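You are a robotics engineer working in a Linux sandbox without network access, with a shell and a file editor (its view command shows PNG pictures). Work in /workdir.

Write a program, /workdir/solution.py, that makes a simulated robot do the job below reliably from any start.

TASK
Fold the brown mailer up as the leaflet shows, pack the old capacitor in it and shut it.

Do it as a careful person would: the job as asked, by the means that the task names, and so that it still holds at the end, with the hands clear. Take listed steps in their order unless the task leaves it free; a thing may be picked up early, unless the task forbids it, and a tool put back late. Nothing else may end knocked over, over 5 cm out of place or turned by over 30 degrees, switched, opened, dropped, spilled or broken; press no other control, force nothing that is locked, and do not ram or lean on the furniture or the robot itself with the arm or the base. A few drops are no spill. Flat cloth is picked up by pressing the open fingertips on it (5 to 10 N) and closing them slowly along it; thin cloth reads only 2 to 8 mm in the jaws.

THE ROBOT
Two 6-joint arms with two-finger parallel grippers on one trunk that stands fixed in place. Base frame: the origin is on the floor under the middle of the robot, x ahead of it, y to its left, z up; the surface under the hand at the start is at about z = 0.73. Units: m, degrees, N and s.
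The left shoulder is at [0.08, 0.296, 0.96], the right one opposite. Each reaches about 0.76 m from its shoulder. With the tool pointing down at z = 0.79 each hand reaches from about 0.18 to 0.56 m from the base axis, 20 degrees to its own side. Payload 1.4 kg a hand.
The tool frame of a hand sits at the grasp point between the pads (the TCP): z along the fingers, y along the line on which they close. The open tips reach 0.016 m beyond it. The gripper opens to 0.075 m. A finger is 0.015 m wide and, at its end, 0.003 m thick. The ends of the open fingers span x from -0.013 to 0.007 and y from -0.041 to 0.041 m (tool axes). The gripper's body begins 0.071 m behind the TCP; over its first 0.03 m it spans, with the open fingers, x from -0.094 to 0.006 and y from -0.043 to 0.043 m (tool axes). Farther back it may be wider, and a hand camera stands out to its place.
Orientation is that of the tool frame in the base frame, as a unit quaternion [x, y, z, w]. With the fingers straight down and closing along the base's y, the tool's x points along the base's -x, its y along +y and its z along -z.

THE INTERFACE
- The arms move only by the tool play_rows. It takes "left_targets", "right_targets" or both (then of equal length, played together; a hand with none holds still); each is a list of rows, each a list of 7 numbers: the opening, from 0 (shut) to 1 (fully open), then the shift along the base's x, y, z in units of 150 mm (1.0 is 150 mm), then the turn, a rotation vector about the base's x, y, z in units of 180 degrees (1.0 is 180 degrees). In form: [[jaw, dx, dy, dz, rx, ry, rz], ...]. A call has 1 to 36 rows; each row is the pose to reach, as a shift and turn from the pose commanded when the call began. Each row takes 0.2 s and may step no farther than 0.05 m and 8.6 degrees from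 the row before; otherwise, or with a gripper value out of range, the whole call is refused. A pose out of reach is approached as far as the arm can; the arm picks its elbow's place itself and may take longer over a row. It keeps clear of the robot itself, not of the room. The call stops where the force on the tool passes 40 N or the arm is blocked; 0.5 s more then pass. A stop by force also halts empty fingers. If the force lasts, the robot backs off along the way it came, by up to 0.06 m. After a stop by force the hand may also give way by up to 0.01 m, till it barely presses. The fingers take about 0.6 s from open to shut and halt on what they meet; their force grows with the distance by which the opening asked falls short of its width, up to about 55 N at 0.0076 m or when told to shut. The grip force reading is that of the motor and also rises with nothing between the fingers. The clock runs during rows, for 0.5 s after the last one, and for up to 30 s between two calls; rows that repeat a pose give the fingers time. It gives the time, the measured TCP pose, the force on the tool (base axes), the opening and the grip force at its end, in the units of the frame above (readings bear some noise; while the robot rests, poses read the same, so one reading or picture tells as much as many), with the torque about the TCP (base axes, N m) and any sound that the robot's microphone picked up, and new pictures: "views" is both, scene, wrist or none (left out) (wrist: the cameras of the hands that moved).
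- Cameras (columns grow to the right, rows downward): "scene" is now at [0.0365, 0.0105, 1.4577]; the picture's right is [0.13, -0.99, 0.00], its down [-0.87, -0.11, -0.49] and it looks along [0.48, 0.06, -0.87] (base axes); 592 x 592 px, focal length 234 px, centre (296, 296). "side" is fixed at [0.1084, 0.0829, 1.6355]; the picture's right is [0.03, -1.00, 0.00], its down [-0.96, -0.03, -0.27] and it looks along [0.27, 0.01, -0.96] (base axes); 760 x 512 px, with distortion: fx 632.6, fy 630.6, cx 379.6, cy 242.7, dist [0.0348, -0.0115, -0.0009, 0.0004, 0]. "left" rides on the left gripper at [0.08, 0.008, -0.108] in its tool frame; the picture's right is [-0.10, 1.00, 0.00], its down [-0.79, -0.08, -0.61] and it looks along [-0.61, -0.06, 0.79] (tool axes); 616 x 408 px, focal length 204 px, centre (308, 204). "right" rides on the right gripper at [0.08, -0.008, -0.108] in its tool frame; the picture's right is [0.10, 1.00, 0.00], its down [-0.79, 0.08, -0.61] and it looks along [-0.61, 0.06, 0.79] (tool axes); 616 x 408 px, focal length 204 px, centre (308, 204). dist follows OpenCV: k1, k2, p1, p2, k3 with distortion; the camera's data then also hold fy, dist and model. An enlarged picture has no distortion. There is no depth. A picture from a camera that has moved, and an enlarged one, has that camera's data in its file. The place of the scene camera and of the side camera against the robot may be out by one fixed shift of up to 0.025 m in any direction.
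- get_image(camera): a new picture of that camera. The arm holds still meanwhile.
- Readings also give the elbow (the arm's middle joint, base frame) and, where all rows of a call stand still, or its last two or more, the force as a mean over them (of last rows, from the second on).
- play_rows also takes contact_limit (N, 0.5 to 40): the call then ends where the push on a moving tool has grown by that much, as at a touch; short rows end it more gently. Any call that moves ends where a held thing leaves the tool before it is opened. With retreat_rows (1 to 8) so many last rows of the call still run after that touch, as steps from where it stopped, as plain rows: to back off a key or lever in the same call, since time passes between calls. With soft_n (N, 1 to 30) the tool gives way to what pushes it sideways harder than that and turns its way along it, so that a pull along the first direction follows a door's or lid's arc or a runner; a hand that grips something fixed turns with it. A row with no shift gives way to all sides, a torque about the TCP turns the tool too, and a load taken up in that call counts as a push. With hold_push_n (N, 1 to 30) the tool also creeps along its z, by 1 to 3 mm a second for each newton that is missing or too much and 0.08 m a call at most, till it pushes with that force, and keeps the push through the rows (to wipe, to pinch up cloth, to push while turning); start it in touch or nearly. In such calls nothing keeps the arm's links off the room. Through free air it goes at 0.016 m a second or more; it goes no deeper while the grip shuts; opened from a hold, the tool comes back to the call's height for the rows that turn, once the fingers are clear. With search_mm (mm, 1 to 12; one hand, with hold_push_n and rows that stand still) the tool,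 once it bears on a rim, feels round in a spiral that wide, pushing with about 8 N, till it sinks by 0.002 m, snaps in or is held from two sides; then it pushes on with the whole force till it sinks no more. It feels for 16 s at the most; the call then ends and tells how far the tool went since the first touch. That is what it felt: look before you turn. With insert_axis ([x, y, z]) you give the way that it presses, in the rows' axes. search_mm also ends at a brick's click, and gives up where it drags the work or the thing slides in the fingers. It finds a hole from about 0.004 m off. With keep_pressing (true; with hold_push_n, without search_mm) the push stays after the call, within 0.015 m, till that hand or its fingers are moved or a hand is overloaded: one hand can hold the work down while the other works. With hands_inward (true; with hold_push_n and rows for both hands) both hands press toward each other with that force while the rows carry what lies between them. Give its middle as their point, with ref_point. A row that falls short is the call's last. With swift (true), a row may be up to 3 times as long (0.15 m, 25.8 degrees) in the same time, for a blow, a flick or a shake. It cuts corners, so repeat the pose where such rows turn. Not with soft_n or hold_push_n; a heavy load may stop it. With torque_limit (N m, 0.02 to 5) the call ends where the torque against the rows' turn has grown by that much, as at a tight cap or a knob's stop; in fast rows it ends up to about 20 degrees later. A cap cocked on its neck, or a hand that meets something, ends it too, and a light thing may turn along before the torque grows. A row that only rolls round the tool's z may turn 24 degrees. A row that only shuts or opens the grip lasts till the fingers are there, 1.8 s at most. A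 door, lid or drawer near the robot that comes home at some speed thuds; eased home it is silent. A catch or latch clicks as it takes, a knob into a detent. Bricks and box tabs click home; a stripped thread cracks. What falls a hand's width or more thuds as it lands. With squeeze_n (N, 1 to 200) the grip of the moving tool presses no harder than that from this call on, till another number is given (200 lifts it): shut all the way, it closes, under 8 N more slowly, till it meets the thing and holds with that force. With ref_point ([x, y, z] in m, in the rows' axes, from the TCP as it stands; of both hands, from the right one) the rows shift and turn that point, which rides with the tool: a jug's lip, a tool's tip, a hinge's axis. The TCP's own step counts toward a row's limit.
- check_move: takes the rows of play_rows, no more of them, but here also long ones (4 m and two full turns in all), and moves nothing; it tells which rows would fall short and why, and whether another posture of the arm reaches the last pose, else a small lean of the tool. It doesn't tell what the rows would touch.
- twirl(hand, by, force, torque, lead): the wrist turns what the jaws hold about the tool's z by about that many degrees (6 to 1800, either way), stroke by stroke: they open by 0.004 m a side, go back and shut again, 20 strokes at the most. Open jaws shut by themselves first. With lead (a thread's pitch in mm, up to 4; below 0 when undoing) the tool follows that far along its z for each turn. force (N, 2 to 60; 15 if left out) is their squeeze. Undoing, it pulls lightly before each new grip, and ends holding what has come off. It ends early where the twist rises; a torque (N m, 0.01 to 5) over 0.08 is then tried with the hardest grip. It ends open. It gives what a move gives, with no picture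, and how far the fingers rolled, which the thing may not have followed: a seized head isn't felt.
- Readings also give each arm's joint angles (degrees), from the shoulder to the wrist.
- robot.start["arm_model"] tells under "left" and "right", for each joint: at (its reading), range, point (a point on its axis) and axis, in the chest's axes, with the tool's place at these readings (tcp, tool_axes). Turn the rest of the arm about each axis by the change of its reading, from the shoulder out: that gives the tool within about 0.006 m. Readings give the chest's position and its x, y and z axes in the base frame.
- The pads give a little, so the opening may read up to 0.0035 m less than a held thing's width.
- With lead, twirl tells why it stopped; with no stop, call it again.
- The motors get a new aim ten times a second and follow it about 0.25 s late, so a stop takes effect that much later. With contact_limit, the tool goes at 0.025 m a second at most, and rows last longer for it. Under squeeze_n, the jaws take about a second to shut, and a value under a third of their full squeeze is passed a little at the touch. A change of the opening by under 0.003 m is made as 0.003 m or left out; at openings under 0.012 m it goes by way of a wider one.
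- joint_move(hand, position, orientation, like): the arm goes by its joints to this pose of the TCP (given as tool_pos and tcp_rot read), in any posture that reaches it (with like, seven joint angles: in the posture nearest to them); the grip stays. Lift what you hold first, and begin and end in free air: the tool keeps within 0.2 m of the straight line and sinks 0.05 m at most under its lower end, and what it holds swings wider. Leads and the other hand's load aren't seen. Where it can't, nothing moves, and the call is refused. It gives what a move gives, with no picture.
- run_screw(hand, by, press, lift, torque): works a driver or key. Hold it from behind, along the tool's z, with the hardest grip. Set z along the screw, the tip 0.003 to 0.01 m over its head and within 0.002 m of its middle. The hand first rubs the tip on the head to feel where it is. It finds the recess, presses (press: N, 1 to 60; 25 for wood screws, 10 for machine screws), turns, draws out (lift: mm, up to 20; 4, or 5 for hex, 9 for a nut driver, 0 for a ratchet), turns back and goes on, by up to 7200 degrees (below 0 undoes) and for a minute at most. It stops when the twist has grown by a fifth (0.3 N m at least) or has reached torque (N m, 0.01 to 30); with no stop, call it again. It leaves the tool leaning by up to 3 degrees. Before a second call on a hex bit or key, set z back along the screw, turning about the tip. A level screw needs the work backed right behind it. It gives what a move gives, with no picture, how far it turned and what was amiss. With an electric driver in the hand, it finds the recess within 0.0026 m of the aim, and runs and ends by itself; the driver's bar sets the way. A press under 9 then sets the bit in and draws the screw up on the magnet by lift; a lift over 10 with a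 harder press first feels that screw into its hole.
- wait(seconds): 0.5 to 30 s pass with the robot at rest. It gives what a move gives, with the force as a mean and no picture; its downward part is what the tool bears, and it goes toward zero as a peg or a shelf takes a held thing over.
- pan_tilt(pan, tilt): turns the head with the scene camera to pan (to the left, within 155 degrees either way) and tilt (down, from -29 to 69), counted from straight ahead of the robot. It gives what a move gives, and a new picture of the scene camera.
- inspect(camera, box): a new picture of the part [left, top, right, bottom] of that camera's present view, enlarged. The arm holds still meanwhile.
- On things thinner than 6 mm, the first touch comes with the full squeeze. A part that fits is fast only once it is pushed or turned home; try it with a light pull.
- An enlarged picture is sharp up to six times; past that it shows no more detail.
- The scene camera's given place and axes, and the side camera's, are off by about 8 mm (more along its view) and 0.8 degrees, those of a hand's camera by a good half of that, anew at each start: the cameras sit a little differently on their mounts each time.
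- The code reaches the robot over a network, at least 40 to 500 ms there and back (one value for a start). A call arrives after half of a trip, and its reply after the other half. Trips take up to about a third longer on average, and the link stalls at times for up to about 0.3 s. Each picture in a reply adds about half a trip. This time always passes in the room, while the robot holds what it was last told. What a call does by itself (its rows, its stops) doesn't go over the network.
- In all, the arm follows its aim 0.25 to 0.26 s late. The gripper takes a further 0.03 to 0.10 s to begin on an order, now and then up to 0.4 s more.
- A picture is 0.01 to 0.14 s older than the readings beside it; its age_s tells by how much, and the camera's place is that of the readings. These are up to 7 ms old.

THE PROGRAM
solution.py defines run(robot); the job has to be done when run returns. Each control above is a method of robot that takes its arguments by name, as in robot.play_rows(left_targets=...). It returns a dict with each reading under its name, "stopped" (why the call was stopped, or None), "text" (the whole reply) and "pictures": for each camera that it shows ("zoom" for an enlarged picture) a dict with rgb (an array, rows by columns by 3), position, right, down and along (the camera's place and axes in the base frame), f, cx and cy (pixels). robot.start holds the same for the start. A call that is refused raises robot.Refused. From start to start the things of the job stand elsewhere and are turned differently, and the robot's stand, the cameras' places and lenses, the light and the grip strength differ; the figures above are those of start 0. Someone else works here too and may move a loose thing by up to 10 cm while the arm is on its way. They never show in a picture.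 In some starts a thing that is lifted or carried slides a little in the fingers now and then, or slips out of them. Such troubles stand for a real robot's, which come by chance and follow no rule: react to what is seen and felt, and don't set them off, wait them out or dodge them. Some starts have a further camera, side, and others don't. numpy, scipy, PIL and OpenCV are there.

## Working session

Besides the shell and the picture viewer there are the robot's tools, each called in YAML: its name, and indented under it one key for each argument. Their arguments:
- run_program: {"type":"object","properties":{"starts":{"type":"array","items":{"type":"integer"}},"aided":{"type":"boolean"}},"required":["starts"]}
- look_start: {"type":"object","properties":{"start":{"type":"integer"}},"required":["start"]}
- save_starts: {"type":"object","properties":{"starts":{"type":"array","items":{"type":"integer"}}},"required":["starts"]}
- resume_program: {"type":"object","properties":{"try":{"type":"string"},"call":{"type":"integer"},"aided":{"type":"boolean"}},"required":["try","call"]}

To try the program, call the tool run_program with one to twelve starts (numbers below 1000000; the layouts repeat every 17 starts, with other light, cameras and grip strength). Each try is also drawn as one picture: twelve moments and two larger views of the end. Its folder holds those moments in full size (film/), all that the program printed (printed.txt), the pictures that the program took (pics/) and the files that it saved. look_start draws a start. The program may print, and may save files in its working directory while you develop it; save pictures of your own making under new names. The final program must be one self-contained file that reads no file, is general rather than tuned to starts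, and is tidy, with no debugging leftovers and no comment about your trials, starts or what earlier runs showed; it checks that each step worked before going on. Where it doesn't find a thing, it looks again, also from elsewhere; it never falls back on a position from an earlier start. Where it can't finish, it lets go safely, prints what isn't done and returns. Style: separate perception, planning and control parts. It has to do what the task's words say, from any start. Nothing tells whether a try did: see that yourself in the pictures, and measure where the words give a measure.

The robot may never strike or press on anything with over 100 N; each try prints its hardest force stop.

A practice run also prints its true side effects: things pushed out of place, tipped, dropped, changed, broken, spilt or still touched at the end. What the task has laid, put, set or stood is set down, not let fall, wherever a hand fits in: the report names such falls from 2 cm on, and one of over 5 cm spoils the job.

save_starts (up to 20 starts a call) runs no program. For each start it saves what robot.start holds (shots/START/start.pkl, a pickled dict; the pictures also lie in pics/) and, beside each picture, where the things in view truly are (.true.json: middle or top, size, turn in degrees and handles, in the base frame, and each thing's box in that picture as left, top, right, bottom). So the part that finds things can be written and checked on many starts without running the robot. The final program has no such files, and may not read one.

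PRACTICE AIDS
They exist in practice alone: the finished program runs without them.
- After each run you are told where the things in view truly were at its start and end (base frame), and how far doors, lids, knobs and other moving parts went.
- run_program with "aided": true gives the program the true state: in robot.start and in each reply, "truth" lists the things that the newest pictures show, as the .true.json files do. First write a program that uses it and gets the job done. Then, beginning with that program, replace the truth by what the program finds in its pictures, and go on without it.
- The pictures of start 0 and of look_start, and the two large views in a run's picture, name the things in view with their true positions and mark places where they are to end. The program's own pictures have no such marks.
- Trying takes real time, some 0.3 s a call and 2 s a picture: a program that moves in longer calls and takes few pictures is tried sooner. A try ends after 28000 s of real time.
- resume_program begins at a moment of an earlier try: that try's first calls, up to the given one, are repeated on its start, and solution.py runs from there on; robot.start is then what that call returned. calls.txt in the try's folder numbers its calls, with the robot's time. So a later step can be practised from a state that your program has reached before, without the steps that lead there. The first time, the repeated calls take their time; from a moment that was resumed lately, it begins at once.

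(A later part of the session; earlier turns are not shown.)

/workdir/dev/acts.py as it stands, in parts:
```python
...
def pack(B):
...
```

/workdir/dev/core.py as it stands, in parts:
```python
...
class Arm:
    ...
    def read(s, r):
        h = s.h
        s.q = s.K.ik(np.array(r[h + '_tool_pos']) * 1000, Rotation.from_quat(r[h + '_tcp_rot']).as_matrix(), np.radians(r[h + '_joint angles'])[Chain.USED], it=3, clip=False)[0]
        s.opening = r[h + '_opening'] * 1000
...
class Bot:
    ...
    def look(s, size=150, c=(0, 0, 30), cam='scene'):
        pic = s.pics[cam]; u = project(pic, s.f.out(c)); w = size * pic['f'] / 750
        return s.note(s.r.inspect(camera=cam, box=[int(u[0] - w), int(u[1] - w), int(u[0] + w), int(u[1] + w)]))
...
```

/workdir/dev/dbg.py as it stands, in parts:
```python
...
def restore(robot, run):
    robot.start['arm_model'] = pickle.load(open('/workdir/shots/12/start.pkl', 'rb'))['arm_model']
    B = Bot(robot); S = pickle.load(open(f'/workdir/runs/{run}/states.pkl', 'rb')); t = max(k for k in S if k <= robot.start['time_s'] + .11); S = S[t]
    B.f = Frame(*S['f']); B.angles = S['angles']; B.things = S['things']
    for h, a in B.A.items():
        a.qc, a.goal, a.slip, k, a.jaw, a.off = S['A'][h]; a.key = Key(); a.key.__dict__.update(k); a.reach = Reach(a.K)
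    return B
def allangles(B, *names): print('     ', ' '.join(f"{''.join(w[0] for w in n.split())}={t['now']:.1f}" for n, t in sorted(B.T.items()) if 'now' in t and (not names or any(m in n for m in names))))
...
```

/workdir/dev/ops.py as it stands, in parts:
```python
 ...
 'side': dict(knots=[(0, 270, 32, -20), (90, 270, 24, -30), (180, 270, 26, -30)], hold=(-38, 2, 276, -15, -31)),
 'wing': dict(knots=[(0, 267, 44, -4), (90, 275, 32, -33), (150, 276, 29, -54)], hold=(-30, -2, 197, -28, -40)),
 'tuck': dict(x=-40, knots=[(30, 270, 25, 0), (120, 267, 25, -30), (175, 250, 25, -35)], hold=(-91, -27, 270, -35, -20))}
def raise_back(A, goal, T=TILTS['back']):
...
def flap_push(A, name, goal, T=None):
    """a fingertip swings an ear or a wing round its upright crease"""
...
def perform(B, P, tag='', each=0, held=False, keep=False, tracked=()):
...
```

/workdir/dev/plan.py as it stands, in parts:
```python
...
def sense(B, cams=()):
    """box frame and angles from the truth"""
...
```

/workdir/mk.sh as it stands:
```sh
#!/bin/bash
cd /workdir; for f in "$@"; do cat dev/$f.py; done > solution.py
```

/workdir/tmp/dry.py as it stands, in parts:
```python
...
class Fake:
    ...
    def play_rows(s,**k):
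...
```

```bash
cd /workdir && cat dev/plan.py dev/push.py dev/acts.py dev/dbg.py dev/e1.py dev/e2.py
```

```text
def need(ok, what):
    if not ok: raise Failed(what)
def loaded(reach, keys, frame):
    """joint margin and arm balls for keys, with the command's lead under the key's force"""
    p, R = poses(keys, frame); q, m, C = reach.solve(p, R)
    F = np.array([ZERO if k.F is None else k.F for k in keys]) @ frame.R.T
    if F.any():
        J = reach.jacobian(q, p, R, frame.out(np.array([k.p for k in keys]))); lead = (J * F[:, None]).sum(2) / 1000 * (1 / Arm.KP + Arm.FLEX)
        qc = q + np.degrees(lead); m = np.minimum(m, np.minimum(qc - reach.lim[:, 0], reach.lim[:, 1] - qc).min(1) + 1)
        m = np.min([m, (215 - np.linalg.norm((J * lead[..., None]).sum(1), axis=1)) / 4, (25 - np.degrees(abs(lead)).max(1)) * 2,
                    (q[:, 2] - np.degrees(reach.bend) - 25 - np.linalg.norm(F, axis=1)) / 2], 0)
    return q, m, C
def rate(B, h, keys, frame, cloud=None, tip=-100, other=None, verbose=False):
    """least margin along the keys (degrees, or mm scaled alike)"""
    q, m, C = loaded(B.A[h].reach, keys, frame); table, body = room_gap(C)
    S = dict(joint=m.min(), table=table.min(), body=(body.min() - 30) / 2)
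    if min(S.values()) > -5 or verbose:
        if cloud is not None: S['box'] = min(hand_gap((cloud - k.tcp()) @ k.R, k.w, tip).min() for k in keys) * 1.5
        if cloud is not None: S['arm'] = (np.linalg.norm(C[:, -6:, None] - frame.out(cloud[::4]), axis=-1).min(2) - RADII[-6:]).min() / 2
        if other is not None: S['other'] = (arms_gap(C, other).min() - 20) / 2
        if len(B.things): S['things'] = (np.linalg.norm(C[:, :, None] - B.things[:, :3], axis=-1) - RADII[:, None] - B.things[:, 3]).min() / 2
    if verbose: print('   rate', h, {k: round(float(v)) for k, v in S.items()})
    return min(S.values())
REST = {h: Key(vec(300, s * 300, 960), DOWN, OPEN, ZERO, (0, 0, 0), ZERO) for h, s in (('left', 1), ('right', -1))}
def joint_line(K, way, step):
    """joint positions along a list of corners, at most about `step` degrees apart"""
    Q = [way[0]]
    for a, b in zip(way, way[1:]):
        (p0, R0), (p1, R1) = K.fk(a), K.fk(b)
        n = int(max(np.degrees(abs(b - a)).max(), norm(p1 - p0) / 6, np.degrees(norm(logm(R1 @ R0.T)))) / step) + 1
        Q += [a + (b - a) * t for t in np.arange(1, n + 1) / n]
    return np.array(Q)
def arm_balls(a):
    p, R = a.K.fk(a.goal); return a.reach.solve(p[None], R[None])[2]
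def clearances(B, h, Q, w, cloud):
    p, R = B.A[h].K.fk_many(Q); C = B.A[h].reach.solve(p, R)[2]; table, body = room_gap(C)
    gaps = [table, body - 22, p[:, 2] - 16 - w / 2 * abs(R[:, 2, 1]) - TABLE, arms_gap(C, arm_balls(B.A[HANDS[h == 'left']])) - 12,
            hand_gap((cloud - p[:, None]) @ R, w).min(1), (np.linalg.norm(C[:, -6:, None] - cloud[::5], axis=-1).min(2) - RADII[-6:]).min(1)]
    if len(B.things): gaps.append((np.linalg.norm(C[:, :, None] - B.things[:, :3], axis=-1) - RADII[:, None] - B.things[:, 3]).min((1, 2)))
    return np.min(gaps, 0)
def route(B, h, key):
    """rows that take a hand through free air to a key given in the base frame"""
    a = B.A[h]; cloud = B.f.out(box_cloud(B.angles))[::2]; w = max(a.key.w, key.w)
    def joints(p, R):
        q, m, _ = a.reach.solve(p[None], R[None]); return [np.radians(q[0])] if m[0] > -2 else None
    def detours(p, R): return [[]] + [q for d in (60, 130) for v in (UP, -R[:, 2], a.inward(p)) if (q := joints(p + d * v, R))]
    end = joints(key.tcp(), key.R); need(end, f'the {h} hand cannot reach {key.p.round()}')
    ways = [[a.goal] + u + m + v + end for u in detours(*a.K.fk(a.goal)) for v in detours(key.tcp(), key.R) for m in ([], joints(REST[h].p, DOWN))]
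    ways.sort(key=lambda way: abs(np.diff(way, axis=0)).max(1).sum() + .05 * len(way)); best = None
    for way in ways:
        Q = joint_line(a.K, way, 4); g = clearances(B, h, Q, w, cloud); n = np.arange(len(Q))
        lack = (np.minimum(25, np.minimum(g[0] + 3 * n, g[-1] + 3 * n[::-1])) - g).max()
        if best is None or lack < best[0] - 1: best = lack, way
        if lack < 2: break
    if best[0] > 10: print('  tight route', h, round(best[0]))
    p, R = a.K.fk_many(joint_line(a.K, best[1], 6)[1:])
    return [Key(Key(u, V, key.w, ZERO, (0, 0, 0)).point(key.at), V, key.w, ZERO, key.at, ZERO) for u, V in zip(p, R)]
def travel(B, h, key):
    if B.A[h].adrift: B.jm(h, B.A[h].key.tcp(), B.A[h].key.R)
    B.send({h: B.A[h].commands(route(B, h, B.f.key(key)))})
def home(B, *hands):
    for h in hands or HANDS:
        if norm(B.A[h].key.tcp() - REST[h].p) > 5: B.send({h: B.A[h].commands(route(B, h, REST[h]))}); B.jm(h, REST[h].p, REST[h].R)
NAMES = {'front': 'front wall', 'back': 'back wall', 'lid': 'lid', 'tuck': 'tuck flap'}
for s_, n_ in ((1, 'right'), (-1, 'left')):
    for a_, b_ in (('front ear', 'front ear'), ('back ear', 'back ear'), ('outer', 'outer wall'), ('top', 'wall top'), ('inner', 'inner wall'), ('wing', 'lid wing')): NAMES[a_, s_] = f'{n_} {b_}'
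def sense(B, cams=()):
    """box frame and angles from the truth"""
    name = lambda t: t['name'].replace('brown mailer', '').strip()
    B.note(B.r.wait(seconds=0.5)); T = {name(t): t for t in B.last['truth']}
    for cam in cams or (('scene',) if len(T) < 17 else ()): B.note(B.r.get_image(camera=cam)); T.update({name(t): t for t in B.last['truth']})
    P = [(0, 0)]; Q = [T['']['centre'][:2]]
    for n, p in (('front wall', (0, -54)), ('back wall', (0, 54)), ('right outer wall', (93.3, 0)), ('left outer wall', (-93.3, 0))):
        if n in T: P.append(p); Q.append(T[n]['pivot'][:2])
    P = np.array(P, float); Q = np.array(Q) * 1000; p, q = P - P.mean(0), Q - Q.mean(0)
    yaw = np.degrees(np.arctan2((p[:, 0] * q[:, 1] - p[:, 1] * q[:, 0]).sum(), (p * q).sum()))
    B.f = Frame(vec(*(Q.mean(0) - Rz(yaw)[:2, :2] @ P.mean(0)), TABLE), yaw); old = getattr(B, 'angles', {})
    B.angles = {k: T[n]['now'] if n in T else B.T[n]['now'] if n in B.T and 'ear' in n else old.get(k, 0.) for k, n in NAMES.items()}
    if 'back wall' not in T and 'lid' in T: p = B.f.into(np.array(T['lid']['pivot']) * 1000); B.angles['back'] = np.degrees(np.arctan2(p[2] - 1.5, p[1] - 54))
    missing = [n for n in NAMES.values() if n not in T]
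    
def setup(robot, keep=False):
    st = pickle.load(open('/workdir/shots/12/start.pkl', 'rb')) if 'arm_model' not in robot.start else robot.start
    robot.start['arm_model'] = st['arm_model']
    B = Bot(robot); B.A['left'].off = np.radians([-0.07, 0.64, -0.34, 0.25, 0.56, -0.46]); B.A['right'].off = np.radians([-0.33, -1.03, 2.23, -3.0, -0.2, 3.0])
    for a in B.A.values(): a.resync(); a.reach = Reach(a.K)
    B.things = np.zeros((0, 4))
    for h in () if keep else HANDS: B.jm(h, REST[h].p, REST[h].R)
    sense(B, ('left', 'right', 'scene')); return B
def adopt(B, h, key):
    a = B.A[h]; a.qc, a.goal, a.slip, a.key = a.commands([B.f.key(key)])[0]; a.jaw = a.key.w
def aim(cam, lx, ly):
    """hand pointing down, its camera toward azimuth cam, its top leaning by (lx, ly) degrees"""
    return expm(np.radians([-ly, lx, 0])) @ Rz(cam + 180) @ DOWN
def finger_points():
    """edges of the two shut fingers, from the middle of the tip"""
    u = np.arange(0, 60, 1.5); thick = 3 + np.maximum(0.13 * u, 3.5 + 0.43 * (u - 27))
    return np.vstack([np.c_[x + 0 * u, side * thick, -u] for x in (6, -7 - 0.8 * u) for side in (1, -1)])
FINGERS = finger_points()
OUTLINES = {n: np.array(v[3], 'f4') for n, v in PANELS.items()}
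def inside(name, P):
    A = OUTLINES[name]; D = np.roll(A, -1, 0) - A; px, py = P[:, :1], P[:, 1:2]
    crossing = (A[:, 1] > py) != (A[:, 1] + D[:, 1] > py)
    return (crossing & (px < A[:, 0] + (py - A[:, 1]) * D[:, 0] / np.where(D[:, 1] == 0, 1, D[:, 1]))).sum(1) % 2 == 1
def touch(angles, name, spot, R, force=0., gap=0., face=1):
    """key at which the shut fingers touch the outside (face -1: the inside) of a panel, their tip over a spot of the flat blank"""
    Q, t = placements(angles)[name]; P = FINGERS @ (Q.T @ R).T + vec(*spot, 0)
    depth = (face * P[inside(name, P), 2]).max(initial=0) + 1.5 + gap
    return Key(t + Q @ vec(*spot, -face * depth), R, 0., face * force * Q[:, 2], TIP, ZERO)
def blend(knots, t, s=1):
    """aim() between knots (t, cam, lx, ly); s = -1 mirrors it"""
    K = np.array(knots, float); cam, lx, ly = [np.interp(t, K[:, 0], K[:, i]) for i in (1, 2, 3)]
    return aim(90 + s * (cam - 90), s * lx, ly)
def lifted(key, by, along=None):
    """the key without force, drawn back along the fingers or another way"""
    return Key(key.p + by * (-key.R[:, 2] if along is None else along), key.R, key.w, ZERO, key.at, ZERO)
def press_key(spot, R, force):
    """shut fingers pressing on a level spot"""
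    return Key(vec(*spot) - UP * (FINGERS @ R.T)[:, 2].min(), R, 0., -force * UP, TIP, ZERO)
def cap_key(c, yaw, beta, flip, w, up=0., z=22.): return Key(vec(*c[:2], TABLE + z + up), grip(yaw + 90, 0, beta, flip), w, ZERO, (0, 0, 0), ZERO)
def park(B, goal, yaw):
    t = B.T['old capacitor']; c = np.array(t['centre']) * 1000; f = B.f; h = 'right'; out = []
    for beta in range(-40, 41, 10):
        for flip in (1, -1):
            for y1 in (yaw, yaw + 180):
                keys = [cap_key(p, y, beta, flip, OPEN, u) for p, y in ((c, t['yaw']), (goal, y1)) for u in (0, 70)]
                out.append((min(rate(B, h, keys, Frame()), 12) - abs(beta) / 15 - abs(wrap(y1 - t['yaw'])) / 100, beta, flip, y1))
    sc, beta, flip, y1 = max(out); print('park score', round(sc), beta, flip)
    K = lambda p, y, w, u: f.inverse().key(cap_key(p, y, beta, flip, w, u))
    travel(B, h, K(c, t['yaw'], OPEN, 70)); B.go(h, K(c, t['yaw'], OPEN, 0), step=15); B.go(h, K(c, t['yaw'], 0, 0), squeeze_n=30)
    B.go(h, K(c, t['yaw'], 0, 40)); print('held', B.A[h].opening, B.A[h].force().round(1))
    B.go(h, K(goal, y1, 0, 40), K(goal, y1, 0, 10), K(goal, y1, 0, -2), K(goal, y1, 0, -2), K(goal, y1, OPEN, 0), K(goal, y1, OPEN, 0), K(goal, y1, OPEN, 70)); B.f = f; home(B, h)
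def pack(B):
    t = B.T['old capacitor']; c = np.array(t['centre']) * 1000; f = B.f; h = 'right'; out = []; cloud = f.out(box_cloud(B.angles))
    def inside(turn, beta, flip, w, up, F=0):
        R = Rx(9) @ grip(turn + 90, 0, beta, flip); return Key(vec(0, -2, 29) + up * (Rx(9) @ UP), R, w, F * UP, (0, 0, 0), ZERO)
    for beta in range(-40, 41, 10):
        for flip in (1, -1):
            for turn in (0, 180):
                keys = [cap_key(c, t['yaw'], beta, flip, 64, u) for u in (0, 75)] + [f.key(inside(turn, beta, flip, 62, u)) for u in (0, 70)]
                out.append((min(rate(B, h, keys, Frame(), cloud), 12) - abs(beta) / 15 - abs(wrap(f.yaw + turn - t['yaw'])) / 100, beta, flip, turn))
    sc, beta, flip, turn = max(out); print('pack score', round(sc), beta, flip)
    def K(w, u, F=0):
        k = cap_key(c, t['yaw'], beta, flip, w, u); k.F = F * UP; return f.inverse().key(k)
    I = lambda *a: inside(turn, beta, flip, *a)
    travel(B, h, K(OPEN, 70)); B.go(h, K(OPEN, 0), step=15); B.go(h, K(0, 0), squeeze_n=30)
    B.go(h, K(0, 75, 3)); print('held', B.A[h].opening, B.A[h].force().round(1))
    near = I(0, 70, 3); near.p = near.p + vec(60, -25, 0); B.go(h, near, I(0, 65, 3)); B.settle(h); B.show('over', h)
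    B.go(h, I(0, 12, 3), I(0, 2, 2), I(0, -1, -1), step=10); B.show('down', h)
    B.go(h, I(62, 0), I(62, 0), I(62, 0), I(62, 75), step=15); home(B, h); sense(B); B.show('packed')
    t = B.T['old capacitor']; print('cap', fmt(B.f.into(np.array(t['centre']) * 1000)), wrap(t['yaw'] - B.f.yaw))
STATES = {}
_note = Bot.note
def remember(B):
    STATES[round(B.last['time_s'], 1)] = dict(f=(B.f.t, B.f.yaw), angles=dict(getattr(B, 'angles', {})), things=getattr(B, 'things', None),
        A={h: (a.qc, a.goal, a.slip, dict(a.key.__dict__), a.jaw, a.off) for h, a in B.A.items()})
    pickle.dump(STATES, open('states.pkl', 'wb'))
_send = Bot.send
def send(B, C, **kw):
    try: return _send(B, C, **kw)
    finally: remember(B)
Bot.send = send
def restore(robot, run):
    robot.start['arm_model'] = pickle.load(open('/workdir/shots/12/start.pkl', 'rb'))['arm_model']
    B = Bot(robot); S = pickle.load(open(f'/workdir/runs/{run}/states.pkl', 'rb')); t = max(k for k in S if k <= robot.start['time_s'] + .11); S = S[t]
    B.f = Frame(*S['f']); B.angles = S['angles']; B.things = S['things']
    for h, a in B.A.items():
        a.qc, a.goal, a.slip, k, a.jaw, a.off = S['A'][h]; a.key = Key(); a.key.__dict__.update(k); a.reach = Reach(a.K)
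    return B
def allangles(B, *names): print('     ', ' '.join(f"{''.join(w[0] for w in n.split())}={t['now']:.1f}" for n, t in sorted(B.T.items()) if 'now' in t and (not names or any(m in n for m in names))))
def zoom(B, cam, c, size):
    pic = B.note(B.r.get_image(camera=cam))['pictures'][cam]; P = B.f.out(c); u = project(pic, P); w = size * pic['f'] / norm(P - np.array(pic['position']) * 1000)
    H, W = pic['rgb'].shape[:2]; box = [int(max(0, u[0] - w)), int(max(0, u[1] - w)), int(min(W, u[0] + w)), int(min(H, u[1] + w))]
    if box[2] - box[0] > 8 and box[3] - box[1] > 8: B.note(B.r.inspect(camera=cam, box=box))
def run(robot):
    B=setup(robot)
    park(B,vec(330,-370),0)
    for s in (1,-1): stroke(B,INNER[s])
    carry(B,Frame([410,50,730],-150))
    for goal in (140,140,140,155,155):
        if B.angles['front']<86: stroke(B,FRONT,goal)
    stroke(B,TUCK)
    perform(B,raise_back(B.angles,164),'back'); need(B.angles['back']>70,'back')
    carry(B,Frame([420,0,730],-90)); need(abs(B.f.yaw+90)<8,'carry')
    for s in (-1,1):
        for e in ('back ear','front ear'): perform(B,flap_push(B.angles,(e,s),152),e)
    perform(B,nudge(B.angles,'front'),'nf',keep=True); perform(B,nudge(B.angles,'back'),'nb',0,True,True)
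    for s in (1,-1):
        perform(B,raise_side(B.angles,s),'raise',0,s==1,True)
        perform(B,RollSide(B.angles,s),'roll',0,True); need(B.angles['top',s]>80,'side')
    B.look(170); pack(B); B.look(170)
    for s in (1,-1): perform(B,flap_push(B.angles,('wing',s),152),'wing',3)
    B.look(170)
def run(robot):
    t0=time.time(); B=restore(robot,'066_start12'); sense(B)
    perform(B,flap_push(B.angles,('front ear',-1),152),'fe'); need(B.angles['front ear',-1]>70,'ear')
    for s in (-1,):
        perform(B,raise_side(B.angles,s),'raise',0,False,True)
        perform(B,RollSide(B.angles,s),'roll',0,True); need(B.angles['top',s]>80,'side')
    print('real',time.time()-t0,time.process_time())
    B.look(170); pack(B); B.look(170)
    for s in (1,-1): perform(B,flap_push(B.angles,('wing',s),152),'wing',3)
    B.look(170); print('real',time.time()-t0,time.process_time())
```

```bash
cd /workdir && cat dev/crease.py dev/flat.py; cat v.sh; cat tmp/o6.py; ls runs | tail -5
```

```text
def jaw_for(theta, lean, d, L):
    """opening at which the outer finger holds the flap at theta"""
    a = theta - lean
    if a <= 90: return L * cosd(a) + 1.5 * sind(a) + d * cosd(lean) - 3 * sind(lean)
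    return (d * sind(theta) - 1) / sind(a)
def sprung(theta): return max(0., .6 * (theta - 11))
class Flap:
    def __init__(s, creases, spots, head, L, press, squeeze): s.creases = creases; s.spots = [vec(*p, 0) for p in spots]; s.head = head; s.n = Rz(head) @ X; s.L = L; s.P = press; s.C = squeeze
    def angle(s, angles): return sum(angles[c] for c in s.creases)
FRONT = Flap(['front'], [(-45, -54), (45, -54)], 90, 51.2, 26, 19)
TUCK = Flap(['tuck'], [(-25, 209.8), (25, 209.8)], -90, 45.2, 25, 19)
INNER = {s: Flap([('top', s), ('inner', s)], [(s * 148, 0)], 90 + 90 * s, 53, 20, 12) for s in (1, -1)}
STEEP = 37
class Straddle:
    """the open jaws over a flap: the inner finger pins the blank, the outer one stands beyond the flap's edge"""
    TOP = 40; askew = 0.
    def __init__(s, flap, h, e, beta, flip, th0, most=54):
        s.flap = flap; s.h = h; s.e = e; s.beta = beta; s.flip = flip; s.th0 = th0
        R = s.R(0); s.at = (0 if beta == 0 else 6 if R[2, 0] < 0 else -7, np.sign(R[:, 1] @ flap.n), 16)
        s.d = min(OPEN - flap.L * cosd(th0) - 4.5, most); s.p = e + s.d * flap.n + 3 * UP
        s.P = flap.P if th0 < STEEP else min(flap.P, 22); s.side = .4 if th0 < STEEP else .2
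    def R(s, lean): return grip(s.flap.head, lean + s.askew, s.beta, s.flip)
    def carried(s, lean): return lean + np.degrees(np.arcsin(min(1, sind(s.th0) + s.d * sind(lean) / s.flap.L)))
    def key(s, lean, theta=None, bite=0, w=None, up=0, F=1):
        return Key(s.p + up * UP, s.R(lean), w or min(OPEN, jaw_for(theta, lean, s.d, s.flap.L)), F * s.P * (s.flap.n * s.side * (F >= 1) - UP), s.at, bite=bite)
    def pinch(s, w=0., up=0., F=4): return Key(s.e + (3 + up) * UP, s.R(0), w, -F * UP, (s.at[0], 0, 16), ZERO)
    def outline(s, hard=False): return [s.key(0, w=OPEN, up=80, F=0), s.key(-3, w=OPEN), s.key(s.TOP / 2, s.carried(s.TOP / 2)), s.key(s.TOP, s.carried(s.TOP), F=1.35 if hard else 1)]
    def lean(s, B): return -np.degrees(np.arcsin(B.axes(s.h)[2, 1] * s.at[1]))
    def say(s, B, t):
        if not globals().get('LOUD'): return
        h = s.h; p = B.tip(h, s.at)
        print(f'  {t}: w {B.A[h].opening:.1f} gf {B.last[h + "_grasp_force"]} F {norm(B.last[h + "_wrist_force"]):.0f} lean {s.lean(B):.1f} d {(p - s.e) @ s.flap.n:.1f}/{s.d:.0f} z {p[2]:.1f}', B.ang(*[NAMES[c] for c in s.flap.creases]))
    def land(s, B, lean, F):
        travel(B, s.h, s.key(lean, w=OPEN, up=80, F=0))
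        B.go(s.h, *[s.key(lean, w=OPEN, up=u, F=0) for u in (s.flap.L * sind(s.th0) + 20, 6, 2, -2)], s.key(lean, w=OPEN, F=.1), s.key(lean, w=OPEN, F=F), step=10)
    def stroke(s, B, goal=0):
        first = s.th0 < 15; f = s.flap; h = s.h
        s.land(B, -5 if first else 0, .99)
        if first: s.say(B, 'land'); s.askew = np.clip(s.lean(B) + 2.3, -2.5, 3)
        if s.th0 < STEEP:
            def held(l):
                k = s.key(l, s.carried(max(l, 0)), 14)
                if first: k.bite = k.w - f.L + 3
                return k
            C = f.C if first else f.C * .7; l0 = -3 if first else 0
            B.go(h, *[held(l0)] * 4, squeeze_n=C); s.say(B, 'shut')
            B.go(h, *[held(l) for l in (l0 / 3, 2, 6, 10)]); s.say(B, 10)
            B.go(h, *[held(l) for l in (14, 18, 22, 26)], squeeze_n=f.C * .65); s.say(B, 26)
            t = s.carried(s.TOP); B.go(h, *[held(l) for l in np.linspace(30, s.TOP, 4)], squeeze_n=max(6, f.C * .37)); s.say(B, f'top {t:.0f}')
            back = [held(l) for l in np.linspace(s.TOP, s.TOP * .45, 6)]
        else:
            t = s.th0 + 50
            B.go(h, *[s.key(l, s.th0 + 50 * l / s.TOP) for l in np.linspace(0, s.TOP, 10)], squeeze_n=35); s.say(B, f'top {t:.0f} w {B.A[h].key.w:.1f}')
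            t = max(t, min(goal, 145)); B.go(h, s.key(s.TOP, t), s.key(s.TOP, t), step=2); s.say(B, f'to {t} w {B.A[h].key.w:.1f}')
            if goal > 150:
                for u in (155, 165, 172): B.go(h, *[s.key(s.TOP, u, F=1.35)] * 2, step=2); s.say(B, f'to {u} w {B.A[h].key.w:.1f}')
                t = 161
            back = [s.key(s.TOP, 135), s.key(s.TOP * .6, w=OPEN)] if t > 140 else [s.key(s.TOP * .6, w=OPEN)]
        B.go(h, *back, s.key(s.TOP * .3, w=OPEN), s.key(0, w=OPEN, F=0), step=3, turn=4); B.go(h, s.key(0, w=OPEN, up=80, F=0))
        for c in f.creases: B.angles[c] = sprung(t / len(f.creases))
    def grab(s, B):
        s.land(B, 0, .5); B.go(s.h, s.pinch(F=10), s.pinch(), step=3, squeeze_n=25); s.say(B, 'grab')
def straddles(flap, angles, most=54):
    return [Straddle(flap, h, e, beta, flip, flap.angle(angles), most) for h in HANDS for e in flap.spots for beta in range(-40, 41, 10) for flip in (1, -1)]
def standing(angles, flap):
    up = [n for n, (R, t) in placements(angles).items() if R[2, 2] < .99 and n not in flap.creases and PANELS[n][0] not in flap.creases]
    return box_cloud(angles, up) if up else None
def best_stroke(B, flap, frame=None, hard=False):
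    cloud = standing(B.angles, flap)
    return max(((min(rate(B, k.h, k.outline(hard), frame or B.f, cloud), 12) - abs(k.beta) / 15, k) for k in straddles(flap, B.angles)), key=lambda o: o[0])
def stroke(B, flap, goal=0):
    sc, k = best_stroke(B, flap, None, goal > 150); print('stroke', flap.creases[0], f'{k.th0:.0f}->{goal}', k.h, k.e[:2], k.beta, k.flip, f'score {sc:.0f}')
    clear_for(B, k.h); k.stroke(B, goal); sense(B); B.show('rest')
def clear_for(B, h): home(B, HANDS[h == 'left'])
def between(a, b, turn, t):
    """frames from a to b; the yaw changes by turn"""
    return Frame(a.t + (b.t - a.t) * t, a.yaw + turn * t)
def carry_keys(key, a, b, turn):
    n = int(max(abs(turn) / 5, norm(b.t - a.t) / 20)) + 1
    return [between(a, b, turn, t).key(key) for t in np.arange(n + 1) / n]
def wrap(a): return (a + 180) % 360 - 180
def best_carry(B, goal, flap):
    turn = wrap(goal.yaw - B.f.yaw); cloud = standing(B.angles, flap); out = []
    for k in straddles(flap, {**B.angles, flap.creases[0]: max(STEEP, flap.angle(B.angles)), **{c: 0 for c in flap.creases[1:]}}, 37):
        ends = [k.key(0, w=OPEN, up=80, F=0), k.key(0, w=OPEN, F=.5)]; sc = rate(B, k.h, ends, B.f, cloud)
        if sc > -5: sc = min(sc, rate(B, k.h, carry_keys(k.pinch(), B.f, goal, turn)[::3] + [goal.key(k.pinch(60, u, 0)) for u in (0, 80)], Frame()))
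        if sc > -5: sc = min(sc, rate(B, k.h, [k.pinch()], goal, cloud))
        out.append((min(sc, 12) - abs(k.beta) / 15, k))
    return max(out, key=lambda o: o[0])
def carry(B, goal):
    out = []
    for flap in (FRONT, INNER[1], INNER[-1]):
        sc = best_carry(B, goal, flap)[0]
        if flap.angle(B.angles) < STEEP: sc = min(sc, best_stroke(B, flap)[0]) - 2
        out.append((sc + 3 * (flap is FRONT and B.angles['front'] > 70), flap))
    flap = max(out, key=lambda o: o[0])[1]
    for _ in range(4):
        if flap.angle(B.angles) < STEEP: stroke(B, flap)
    sc, k = best_carry(B, goal, flap); h = k.h; print('carry', flap.creases[0], h, k.e[:2], k.beta, k.flip, f'score {sc:.0f}')
    clear_for(B, h); k.grab(B); need(B.A[h].opening < 8, 'grab')
    B.send({h: B.A[h].commands(carry_keys(k.pinch(), B.f, goal, wrap(goal.yaw - B.f.yaw)))}); B.f = goal
    B.go(h, k.pinch(OPEN), k.pinch(OPEN, 0, 0), step=5); B.go(h, k.pinch(OPEN, 80, 0)); sense(B); B.show(f'carried {(B.f.t - goal.t).round()} {wrap(B.f.yaw - goal.yaw):.0f}')
HALF=[(0,-95),(5.5,-96.3),(9.3,-100),(10.6,-105.2),(90,-105.2),(90,-103.5),(115.5,-102.5),(140,-88),(140,-62),(136,-57.5),(136,-55.5),(145,-55.5),(145,-52),(201,-49),(201,-38),(204,-37),(204,-20),(201,-19),
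(201,19),(204,20),(204,37),(201,38),(201,49),(145,52),(145,55.5),(136,55.5),(136,57.5),(140,62),(140,87.5),(115.5,102),(90,103.5),(90,105),(83,105),(83,108),(92,110),(103,119.5),(115,135),(124.5,152),(124.5,188),(83,203),(83,210),(78,210),(78,233),(76.3,241.4),(71.6,248.6),(64.4,253.3),(56,255),(0,255)]
OUTLINE=np.array(HALF+[(-x,y) for x,y in HALF[-2:0:-1]],float)/1000
SLOTS=[np.array([(sx*87.2+a,sy*28.3+b) for a,b in ((-2.3,-11.2),(-2.3,11.2),(2.3,11.2),(2.3,-11.2))])/1000 for sx in(-1,1) for sy in(-1,1)]
def edge_samples(polys,step=0.004):
    P=[];T=[]
    for poly in polys:
        for a,b in zip(poly,np.roll(poly,-1,0)):
            L=np.linalg.norm(b-a)
            if L<0.007: continue
            n=max(1,int((L-0.003)/step))
            for k in range(n): P.append(a+(b-a)*(0.0015+(L-0.003)*(k+.5)/n)/L); T.append((b-a)/L)
    return np.array(P),np.array(T)
def brownness(rgb):
    f=cv2.GaussianBlur(rgb.astype('f4'),(0,0),0.7)
    return (f[...,0]-f[...,2])/(f[...,0]+f[...,2]+30), f
def sample(im,uv): return cv2.remap(im,uv[...,0].astype('f4'),uv[...,1].astype('f4'),cv2.INTER_LINEAR,borderMode=cv2.BORDER_CONSTANT,borderValue=np.nan)
def fit_flat(pic,Rw,tw,draw=None,ranges=(30,20,12,8,5,3,3)):
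    """pose of the blank (in the picture's nominal base frame)"""
    B,f=brownness(pic['rgb']); RB=f[...,0]-f[...,2]; Y=f.mean(2)
    P,T=edge_samples([OUTLINE]+SLOTS); N=np.c_[T[:,1],-T[:,0]]
    P=np.c_[P,np.full(len(P),0.0015)];T=np.c_[T,0*T[:,0]];N=np.c_[N,0*N[:,0]]
    cam=np.array(pic['position']); C=np.array([pic['right'],pic['down'],pic['along']])
    for rg in ranges:
        Q=P.copy()
        facing=((cam-(P@Rw.T+tw))*(N@Rw.T)).sum(1)>0
        Q[facing,2]=-0.0015
        W=Q@Rw.T+tw; uv=project(pic,W); t=project(pic,W+1e-3*T@Rw.T)-uv; t/=np.linalg.norm(t,axis=1)[:,None]
        n=np.c_[t[:,1],-t[:,0]]; n*=np.sign((n*(project(pic,W+1e-3*N@Rw.T)-uv)).sum(1))[:,None]
        s=np.arange(-rg-3,rg+3.01,0.5); U=uv[:,None]+s[None,:,None]*n[:,None]
        b=sample(B,U); y=sample(Y,U)
        g=np.nan_to_num(b[:,:-6]-b[:,6:]); g[np.nan_to_num(y[:,6:])<45]=0
        k=g.argmax(1); ok=(g.max(1)>0.06)&(k>0)&(k<g.shape[1]-1)&(((W-cam)@C[2])>0.03)
        i=np.arange(len(k)); km=np.clip(k,1,g.shape[1]-2)
        a,m,c=g[i,km-1],g[i,km],g[i,km+1]
        d=s[km+3]+0.25*np.clip((a-c)/(a-2*m+c-1e-9),-1,1)
        J=np.zeros((len(P),6))
        for j in range(6):
            e=np.eye(3)[j%3]*1e-4
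            J[:,j]=((project(pic,W+(e if j<3 else np.cross(e,W-tw)))-uv)*n).sum(1)/1e-4
        x=np.zeros(6)
        for _ in range(8):
            res=d-J@x; w=ok/(1+(res/max(0.7,rg/5))**2)
            x=np.linalg.solve(J.T@(J*w[:,None])+np.diag([1e3]*3+[1e2]*3),J.T@(w*d))
        tw=tw+x[:3]; Rw=rv(x[3:])@Rw
    res=d-J@x; good=ok&(abs(res)<1.5)
    if draw is not None:
        im=pic['rgb'][...,::-1].copy()
        for u,gd in zip(uv,good):
            if abs(u).max()<3000: cv2.circle(im,tuple(int(v) for v in u.round()),1,(0,255,0) if gd else (0,0,255),-1)
        draw.append(im)
    return Rw,tw,good.sum(),res[good].std()
#!/bin/bash
# v.sh cols scale idx...   montage of the newest run's pictures (idx into sorted non-start pictures)
cd /workdir; rm -f tmp/a.png; python3 - "$@" <<'P'
import sys,glob,os;sys.path.insert(0,'tmp');from mont import mont
d=os.environ.get('RUN') or sorted(glob.glob('runs/*'),key=os.path.getmtime)[-1]
F=[f for f in sorted(glob.glob(d+'/pics/*.png'),key=lambda f:int(os.path.basename(f).split('_')[0])) if '/000_' not in f]
print(d,len(F))
I=[int(a) for a in sys.argv[3:]] or range(len(F))
mont([F[i] for i in I],'tmp/a.png',int(sys.argv[1]),float(sys.argv[2]))
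P
exec(open('/workdir/tmp/opt.py').read()); exec(open('/workdir/dev/ops.py').read())
def both(**k): return {(n.replace('_',' '),s):v for n,v in k.items() for s in (1,-1)}
def cl(a):
    c=box_cloud(a); return c[c[:,2]>4]
def tune(make,T0,frames,extra,sig_extra,holdlim,n=900,tip=34,every=2,fix=lambda T:0,sinks=()):
    ts=[k[0] for k in T0['knots']]; N=3*len(ts)
    def unpack(x):
        h=np.array(x[N:N+5],float); h[0]=np.clip(h[0],*holdlim[0]); h[1]=np.clip(h[1],*holdlim[1])
        return {**T0,'knots':[(t,*x[3*i:3*i+3]) for i,t in enumerate(ts)],'hold':tuple(h),**dict(zip(extra,x[N+5:]))}
    P0=make(T0); ALL=[kv for st_ in P0.stages.values() for kv in st_]
    idx=sorted(set(range(0,len(ALL),every))|{i for i,kv in enumerate(ALL) if any(kv is st_[-1] or kv is st_[0] for st_ in P0.stages.values())})
    CL=[cl(ALL[i][1]) for i in idx]; CH=np.vstack([c[k%2::2] for k,c in enumerate(CL)])
    def f(x):
        T=unpack(x); P=make(T); A=[kv for st_ in P.stages.values() for kv in st_]; keys=[A[i][0] for i in idx]; o=HANDS[P.hand=='left']; out=[]
        box=min(hand_gap((c-k.tcp())@k.R,k.w,tip).min() for k,c in zip(keys,CL)); hb=hand_gap((CH-P.hold.tcp())@P.hold.R,0,16).min()
        for fr in frames:
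            q,m,Ch=loaded(B.A[o].reach,[P.hold,lifted(P.hold,90)],fr); t,b=room_gap(Ch); S=dict(hjoint=m.min(),htable=t.min()-8,hbody=(b.min()-30)/2,hbox=hb*1.2)
            q,m,C=loaded(B.A[P.hand].reach,keys,fr); t,b=room_gap(C); S.update(joint=m.min(),table=t.min()-8,body=(b.min()-30)/2,box=box*1.5,other=(arms_gap(C,Ch[:1]).min()-35)/2); out.append(S)
        S=worst(*out); sink=0
        for stage,pn,most in sinks:
            for k,a in P.stages[stage][1::2]: Q,t=placements(a)[pn]; sink=max(sink,abs((k.p-t)@Q[:,2])-most)
        S['sink']=16-3*sink; return soft(S)-fix(T),S
    x0=[v for k in T0['knots'] for v in k[1:]]+list(T0['hold'])+[T0[e] for e in extra]; sig=[20,8,8]*len(ts)+[10,10,20,8,8]+sig_extra
    print('start',round(f(np.array(x0,float))[0],1)); v,x,S=search(f,x0,sig,n=n); T=unpack(x)
    print(v,{k:[tuple(int(u) for u in q) for q in w] if k=='knots' else tuple(int(u) for u in w) if k=='hold' else w for k,w in T.items()},S)
if sys.argv[1]=='back':
    A={**FLAT,'front':93,'tuck':29,**both(front_ear=-39,inner=42)}; yaw=float(sys.argv[2])
    tune(lambda T:raise_back(A,164,T),TILTS['back'],[Frame([x,50,730],yaw) for x in (375,425)],['x'],[20],((-135,-110),(-20,20)),fix=lambda T:max(0,abs(T['x'])-48),sinks=[('lift','tuck',7),('crease','back',5)])
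A4={**FLAT,'front':90,'back':90,'tuck':29,**both(outer=90,top=90,inner=90,back_ear=90,front_ear=90)}
P2=[Frame([x,y,730],-90) for x,y in ((405,-15),(430,15))]
if sys.argv[1]=='wing': tune(lambda T:flap_push({**A4,('wing',-1):85},('wing',1),152,T),TILTS['wing'],P2,[],[],((-35,30),(-16,6)),tip=30,sinks=[('push',('wing',1),6)],n=1500)
if sys.argv[1]=='tuck': tune(lambda T:tuck_in({**A4,**both(wing=88)},T),TILTS['tuck'],P2,['x'],[10],((-91,-91),(-35,-10)),tip=26,sinks=[('push','tuck',7),('bend','tuck',5),('enter','tuck',5)],fix=lambda T:max(0,T['x']+35)/5+max(0,-55-T['x']),n=1500)
063_start12
064_start12
065_start12
066_start12
067_start12
```

```bash
cd /workdir && python3 - <<'P'
import re
s=open('dev/ops.py').read()
s=s.replace(" 'wing': dict(knots=[(0, 267, 44, -4), (90, 275, 32, -33), (150, 276, 29, -54)], hold=(-30, -2, 197, -28, -40)),"," 'wing': dict(knots=[(0,230,53,-1),(90,301,35,-33),(150,269,44,-47)], hold=(-30,-5,195,-25,-35)),")
s=s.replace(" 'tuck': dict(x=-40, knots=[(30, 270, 25, 0), (120, 267, 25, -30), (175, 250, 25, -35)], hold=(-91, -27, 270, -35, -20))}"," 'tuck': dict(x=-35, knots=[(30,258,39,-9),(120,242,19,-11),(175,206,13,-32)], hold=(-91,-18,259,-49,-10))}")
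open('dev/ops.py','w').write(s)
P
cat > dev/e2.py <<'P'
def run(robot):
    t0=time.time(); B=restore(robot,'067_start12'); sense(B); allangles(B)
    pack(B); B.look(170)
    for s in (1,-1): perform(B,flap_push(B.angles,('wing',s),152),'wing',1,tracked=('push',))
    B.look(170); print('real',time.time()-t0,time.process_time())
P
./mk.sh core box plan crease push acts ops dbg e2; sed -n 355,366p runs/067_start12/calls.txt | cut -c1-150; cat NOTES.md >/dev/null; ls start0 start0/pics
```

```text
355 756.7 s play_rows
356 761.9 s play_rows
357 762.9 s joint_move
358 764.2 s wait
359 764.6 s get_image
360 765.0 s get_image
361 765.5 s get_image
362 765.9 s inspect
363 767.9 s play_rows
364 769.7 s play_rows
365 772.0 s play_rows
366 773.4 s play_rows
start0:
pics

start0/pics:
000_left.json
000_left.png
000_right.json
000_right.png
000_scene.json
000_scene.png
000_side.json
000_side.png
```

View /workdir/start0/pics/000_scene.png

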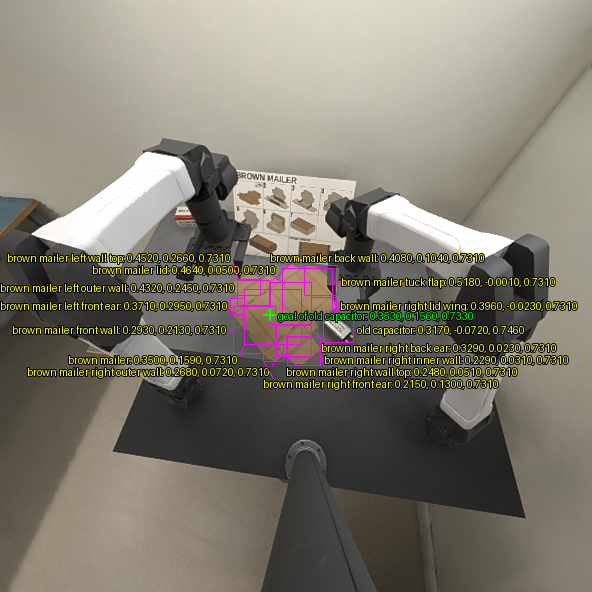

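resume_program:
  try: "067_start12"
  call: 361
  aided: true

```text
start 12: the program crashed; ended at 851 s after 45 calls; force stops 0; side effects: old capacitor is still touched; picture: runs/068_start12/film.png
truly, at the start (base frame, m): brown mailer middle [0.408, -0.046, 0.731], turned -96.0 degrees; old capacitor middle [0.505, -0.298, 0.746], turned -76.0 degrees; brown mailer inside top [0.412, -0.046, 0.733], turned -96.0 degrees; brown mailer left front ear middle [0.343, 0.076, 0.731], turned to -0.0 degrees (shut 90.0, open 0.0); brown mailer left outer wall middle [0.421, 0.073, 0.731], turned to -0.0 degrees (shut 90.0, open 0.0); brown mailer front wall middle [0.329, -0.037, 0.731], turned to 0.0 degrees (shut 90.0, open 0.0); brown mailer left wall top middle [0.424, 0.101, 0.731], turned to 0.0 degrees (shut 90.0, open 0.0); brown mailer left inner wall middle [0.427, 0.129, 0.731], turned to 0.0 degrees (shut 90.0, open 0.0); brown mailer left back ear middle [0.498, 0.059, 0.731], turned to 0.0 degrees (shut 90.0, open 0.0); brown mailer right inner wall middle [0.389, -0.221, 0.731], turned to 0.0 degrees (shut 90.0, open 0.0); brown mailer right front ear middle [0.318, -0.15, 0.731], turned to -0.0 degrees (shut 90.0, open 0.0); brown mailer right wall top middle [0.392, -0.193, 0.731], turned to 0.0 degrees (shut 90.0, open 0.0); brown mailer back wall middle [0.487, -0.054, 0.731], turned to -0.0 degrees (shut 90.0, open 0.0); brown mailer right outer wall middle [0.395, -0.164, 0.731], turned to -0.0 degrees (shut 90.0, open 0.0); brown mailer right back ear middle [0.473, -0.167, 0.731], turned to 0.0 degrees (shut 90.0, open 0.0); brown mailer left lid wing middle [0.577, 0.037, 0.731], turned to 0.0 degrees (shut 90.0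, open 0.0)
truly, at the end (base frame, m): brown mailer middle [0.427, 0.002, 0.731], turned -100.0 degrees; old capacitor middle [0.425, 0.005, 0.749], turned 78.0 degrees; brown mailer inside top [0.431, 0.001, 0.733], turned -100.0 degrees; brown mailer front wall middle [0.374, 0.011, 0.757], turned to 89.4 degrees (shut 90.0, open 0.0); brown mailer right wall top middle [0.412, -0.087, 0.782], turned to 92.5 degrees (shut 90.0, open 0.0); brown mailer right inner wall middle [0.413, -0.083, 0.757], turned to 86.7 degrees (shut 90.0, open 0.0); brown mailer right front ear middle [0.382, -0.082, 0.756], turned to 89.5 degrees (shut 90.0, open 0.0); brown mailer right outer wall middle [0.412, -0.09, 0.757], turned to 89.4 degrees (shut 90.0, open 0.0); brown mailer back wall middle [0.481, -0.007, 0.757], turned to 89.3 degrees (shut 90.0, open 0.0); brown mailer right lid wing middle [0.451, -0.088, 0.837], turned to 80.4 degrees (shut 90.0, open 0.0); brown mailer lid middle [0.483, -0.008, 0.835], turned to -1.5 degrees (shut 90.0, open 0.0); brown mailer left inner wall middle [0.442, 0.087, 0.758], turned to 94.9 degrees (shut 90.0, open 0.0); brown mailer left wall top middle [0.442, 0.091, 0.783], turned to 84.3 degrees (shut 90.0, open 0.0); brown mailer left front ear middle [0.412, 0.096, 0.756], turned to 89.5 degrees (shut 90.0, open 0.0); brown mailer left outer wall middle [0.443, 0.094, 0.757], turned to 89.5 degrees (shut 90.0, open 0.0); brown mailer left back ear middle [0.473, 0.086, 0.756], turned to 89.5 degrees (shut 90.0, open 0.0)
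truly, parts that move: brown mailer left front ear turns from 90 (shut) to 0 (open) degrees: -0 at the start, -0 to 162.8 on the way, 89.5 at the end; brown mailer left outer wall turns from 90 (shut) to 0 (open) degrees: -0 at the start, -0 to 90.7 on the way, 89.5 at the end; brown mailer front wall turns from 90 (shut) to 0 (open) degrees: 0 at the start, 0 to 90.9 on the way, 89.4 at the end; brown mailer left wall top turns from 90 (shut) to 0 (open) degrees: 0 at the start, -0.6 to 85.5 on the way, 84.3 at the end; brown mailer left inner wall turns from 90 (shut) to 0 (open) degrees: 0 at the start, 0 to 139.2 on the way, 94.9 at the end; brown mailer left back ear turns from 90 (shut) to 0 (open) degrees: 0 at the start, 0 to 90.2 on the way, 89.5 at the end; brown mailer right inner wall turns from 90 (shut) to 0 (open) degrees: 0 at the start, 0 to 91.6 on the way, 86.7 at the end; brown mailer right front ear turns from 90 (shut) to 0 (open) degrees: -0 at the start, -0 to 89.5 on the way, 89.5 at the end
      fw=90.6 lbe=89.5 lfe=89.5 liw=94.8 llw=0.0 low=89.5 lwt=84.4 l=0.1 riw=86.6 rlw=1.4 row=89.4 rwt=92.6 tf=29.3
pack score 0 0 1
held 51.8 [ 0.9 -0.5  7.7]
over p 0,-13,85 e 0,-1,-8 F 0,2,-2 w 52 | bw=89 fw=91 lbe=90 lfe=90 liw=95 low=90 lwt=84 riw=87 row=89 rwt=93 tf=29 @781
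down p -5,0,28 e -5,2,0 F 1,2,-8 w 52 |  @784
packed |  @794
cap -4,-3,19 177.56497583500914
   lag 2,6,-1 x 0,0,0 | bw=92 l=10 rfe=90 rlw=16 @811
   lag 2,14,3 x 2,4,0 | l=7 rlw=47 @813
   lag 3,9,2 x 3,14,2 | l=5 rlw=52 @814
   lag 3,-1,-2 x 6,20,3 | l=3 rlw=54 @816
   lag 1,-7,-2 x 7,20,2 | rlw=62 @817
   lag -1,-10,-2 x 8,15,0 | l=1 rlw=73 @818
   lag -7,-11,-1 x 8,8,-2 |  @820
   lag -8,-11,-2 x 2,1,-3 | l=-1 rlw=102 @821
   lag 12,-2,-11 x -3,-7,-4 | bw=89 l=-5 rlw=140 @822
   lag 2,-3,-6 x 6,-9,-11 | rlw=143 @823
   lag -6,-1,4 x 7,-11,-15 | rlw=147 @825
 wing push p 64,44,93 e -1,11,11 F 0,1,1 |  @825
wing done | l=-2 rlw=80 @842
Traceback (most recent call last):
  File "solution.py", line 760, in run
    for s in (1,-1): perform(B,flap_push(B.angles,('wing',s),152),'wing',1,tracked=('push',))
                     ~~~~~~~^^^^^^^^^^^^^^^^^^^^^^^^^^^^^^^^^^^^^^^^^^^^^^^^^^^^^^^^^^^^^^^^^
  File "solution.py", line 710, in perform
    travel(B, h, P.stages['in'][0][0])
    ~~~~~~^^^^^^^^^^^^^^^^^^^^^^^^^^^^
  File "solution.py", line 371, in travel
    B.send({h: B.A[h].commands(route(B, h, B.f.key(key)))})
                               ~~~~~^^^^^^^^^^^^^^^^^^^^
  File "solution.py", line 358, in route
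    end = joints(key.tcp(), key.R); need(end, f'the {h} hand cannot reach {key.p.round()}')
                                    ~~~~^^^^^^^^^^^^^^^^^^^^^^^^^^^^^^^^^^^^^^^^^^^^^^^^^^^
  File "solution.py", line 313, in need
    if not ok: raise Failed(what)
               ^^^^^^^^^^^^^^^^^^
<run_path>.Failed: the left hand cannot reach [529. 150. 863.]
```

```bash
cd /workdir && cp solution.py tmp/keep.py && cat > solution.py <<'P'
import time
def run(robot):
    t0=time.time()
    for i in range(4):
        robot.play_rows(left_targets=[[1,0,0,0.002*(k%2),0,0,0] for k in range(30)])
    t1=time.time()
    for i in range(2): robot.wait(seconds=12)
    t2=time.time()
    for i in range(3): robot.get_image(camera='left')
    t3=time.time()
    for i in range(3): r=robot.inspect(camera='scene',box=[200,200,400,400])
    print(round(t0%10000,1),'move',round(t1-t0,1),'wait',round(t2-t1,1),'img',round(t3-t2,1),'insp',round(time.time()-t3,1),r['pictures']['zoom']['rgb'].shape)
P
```

```text
(no output)
```

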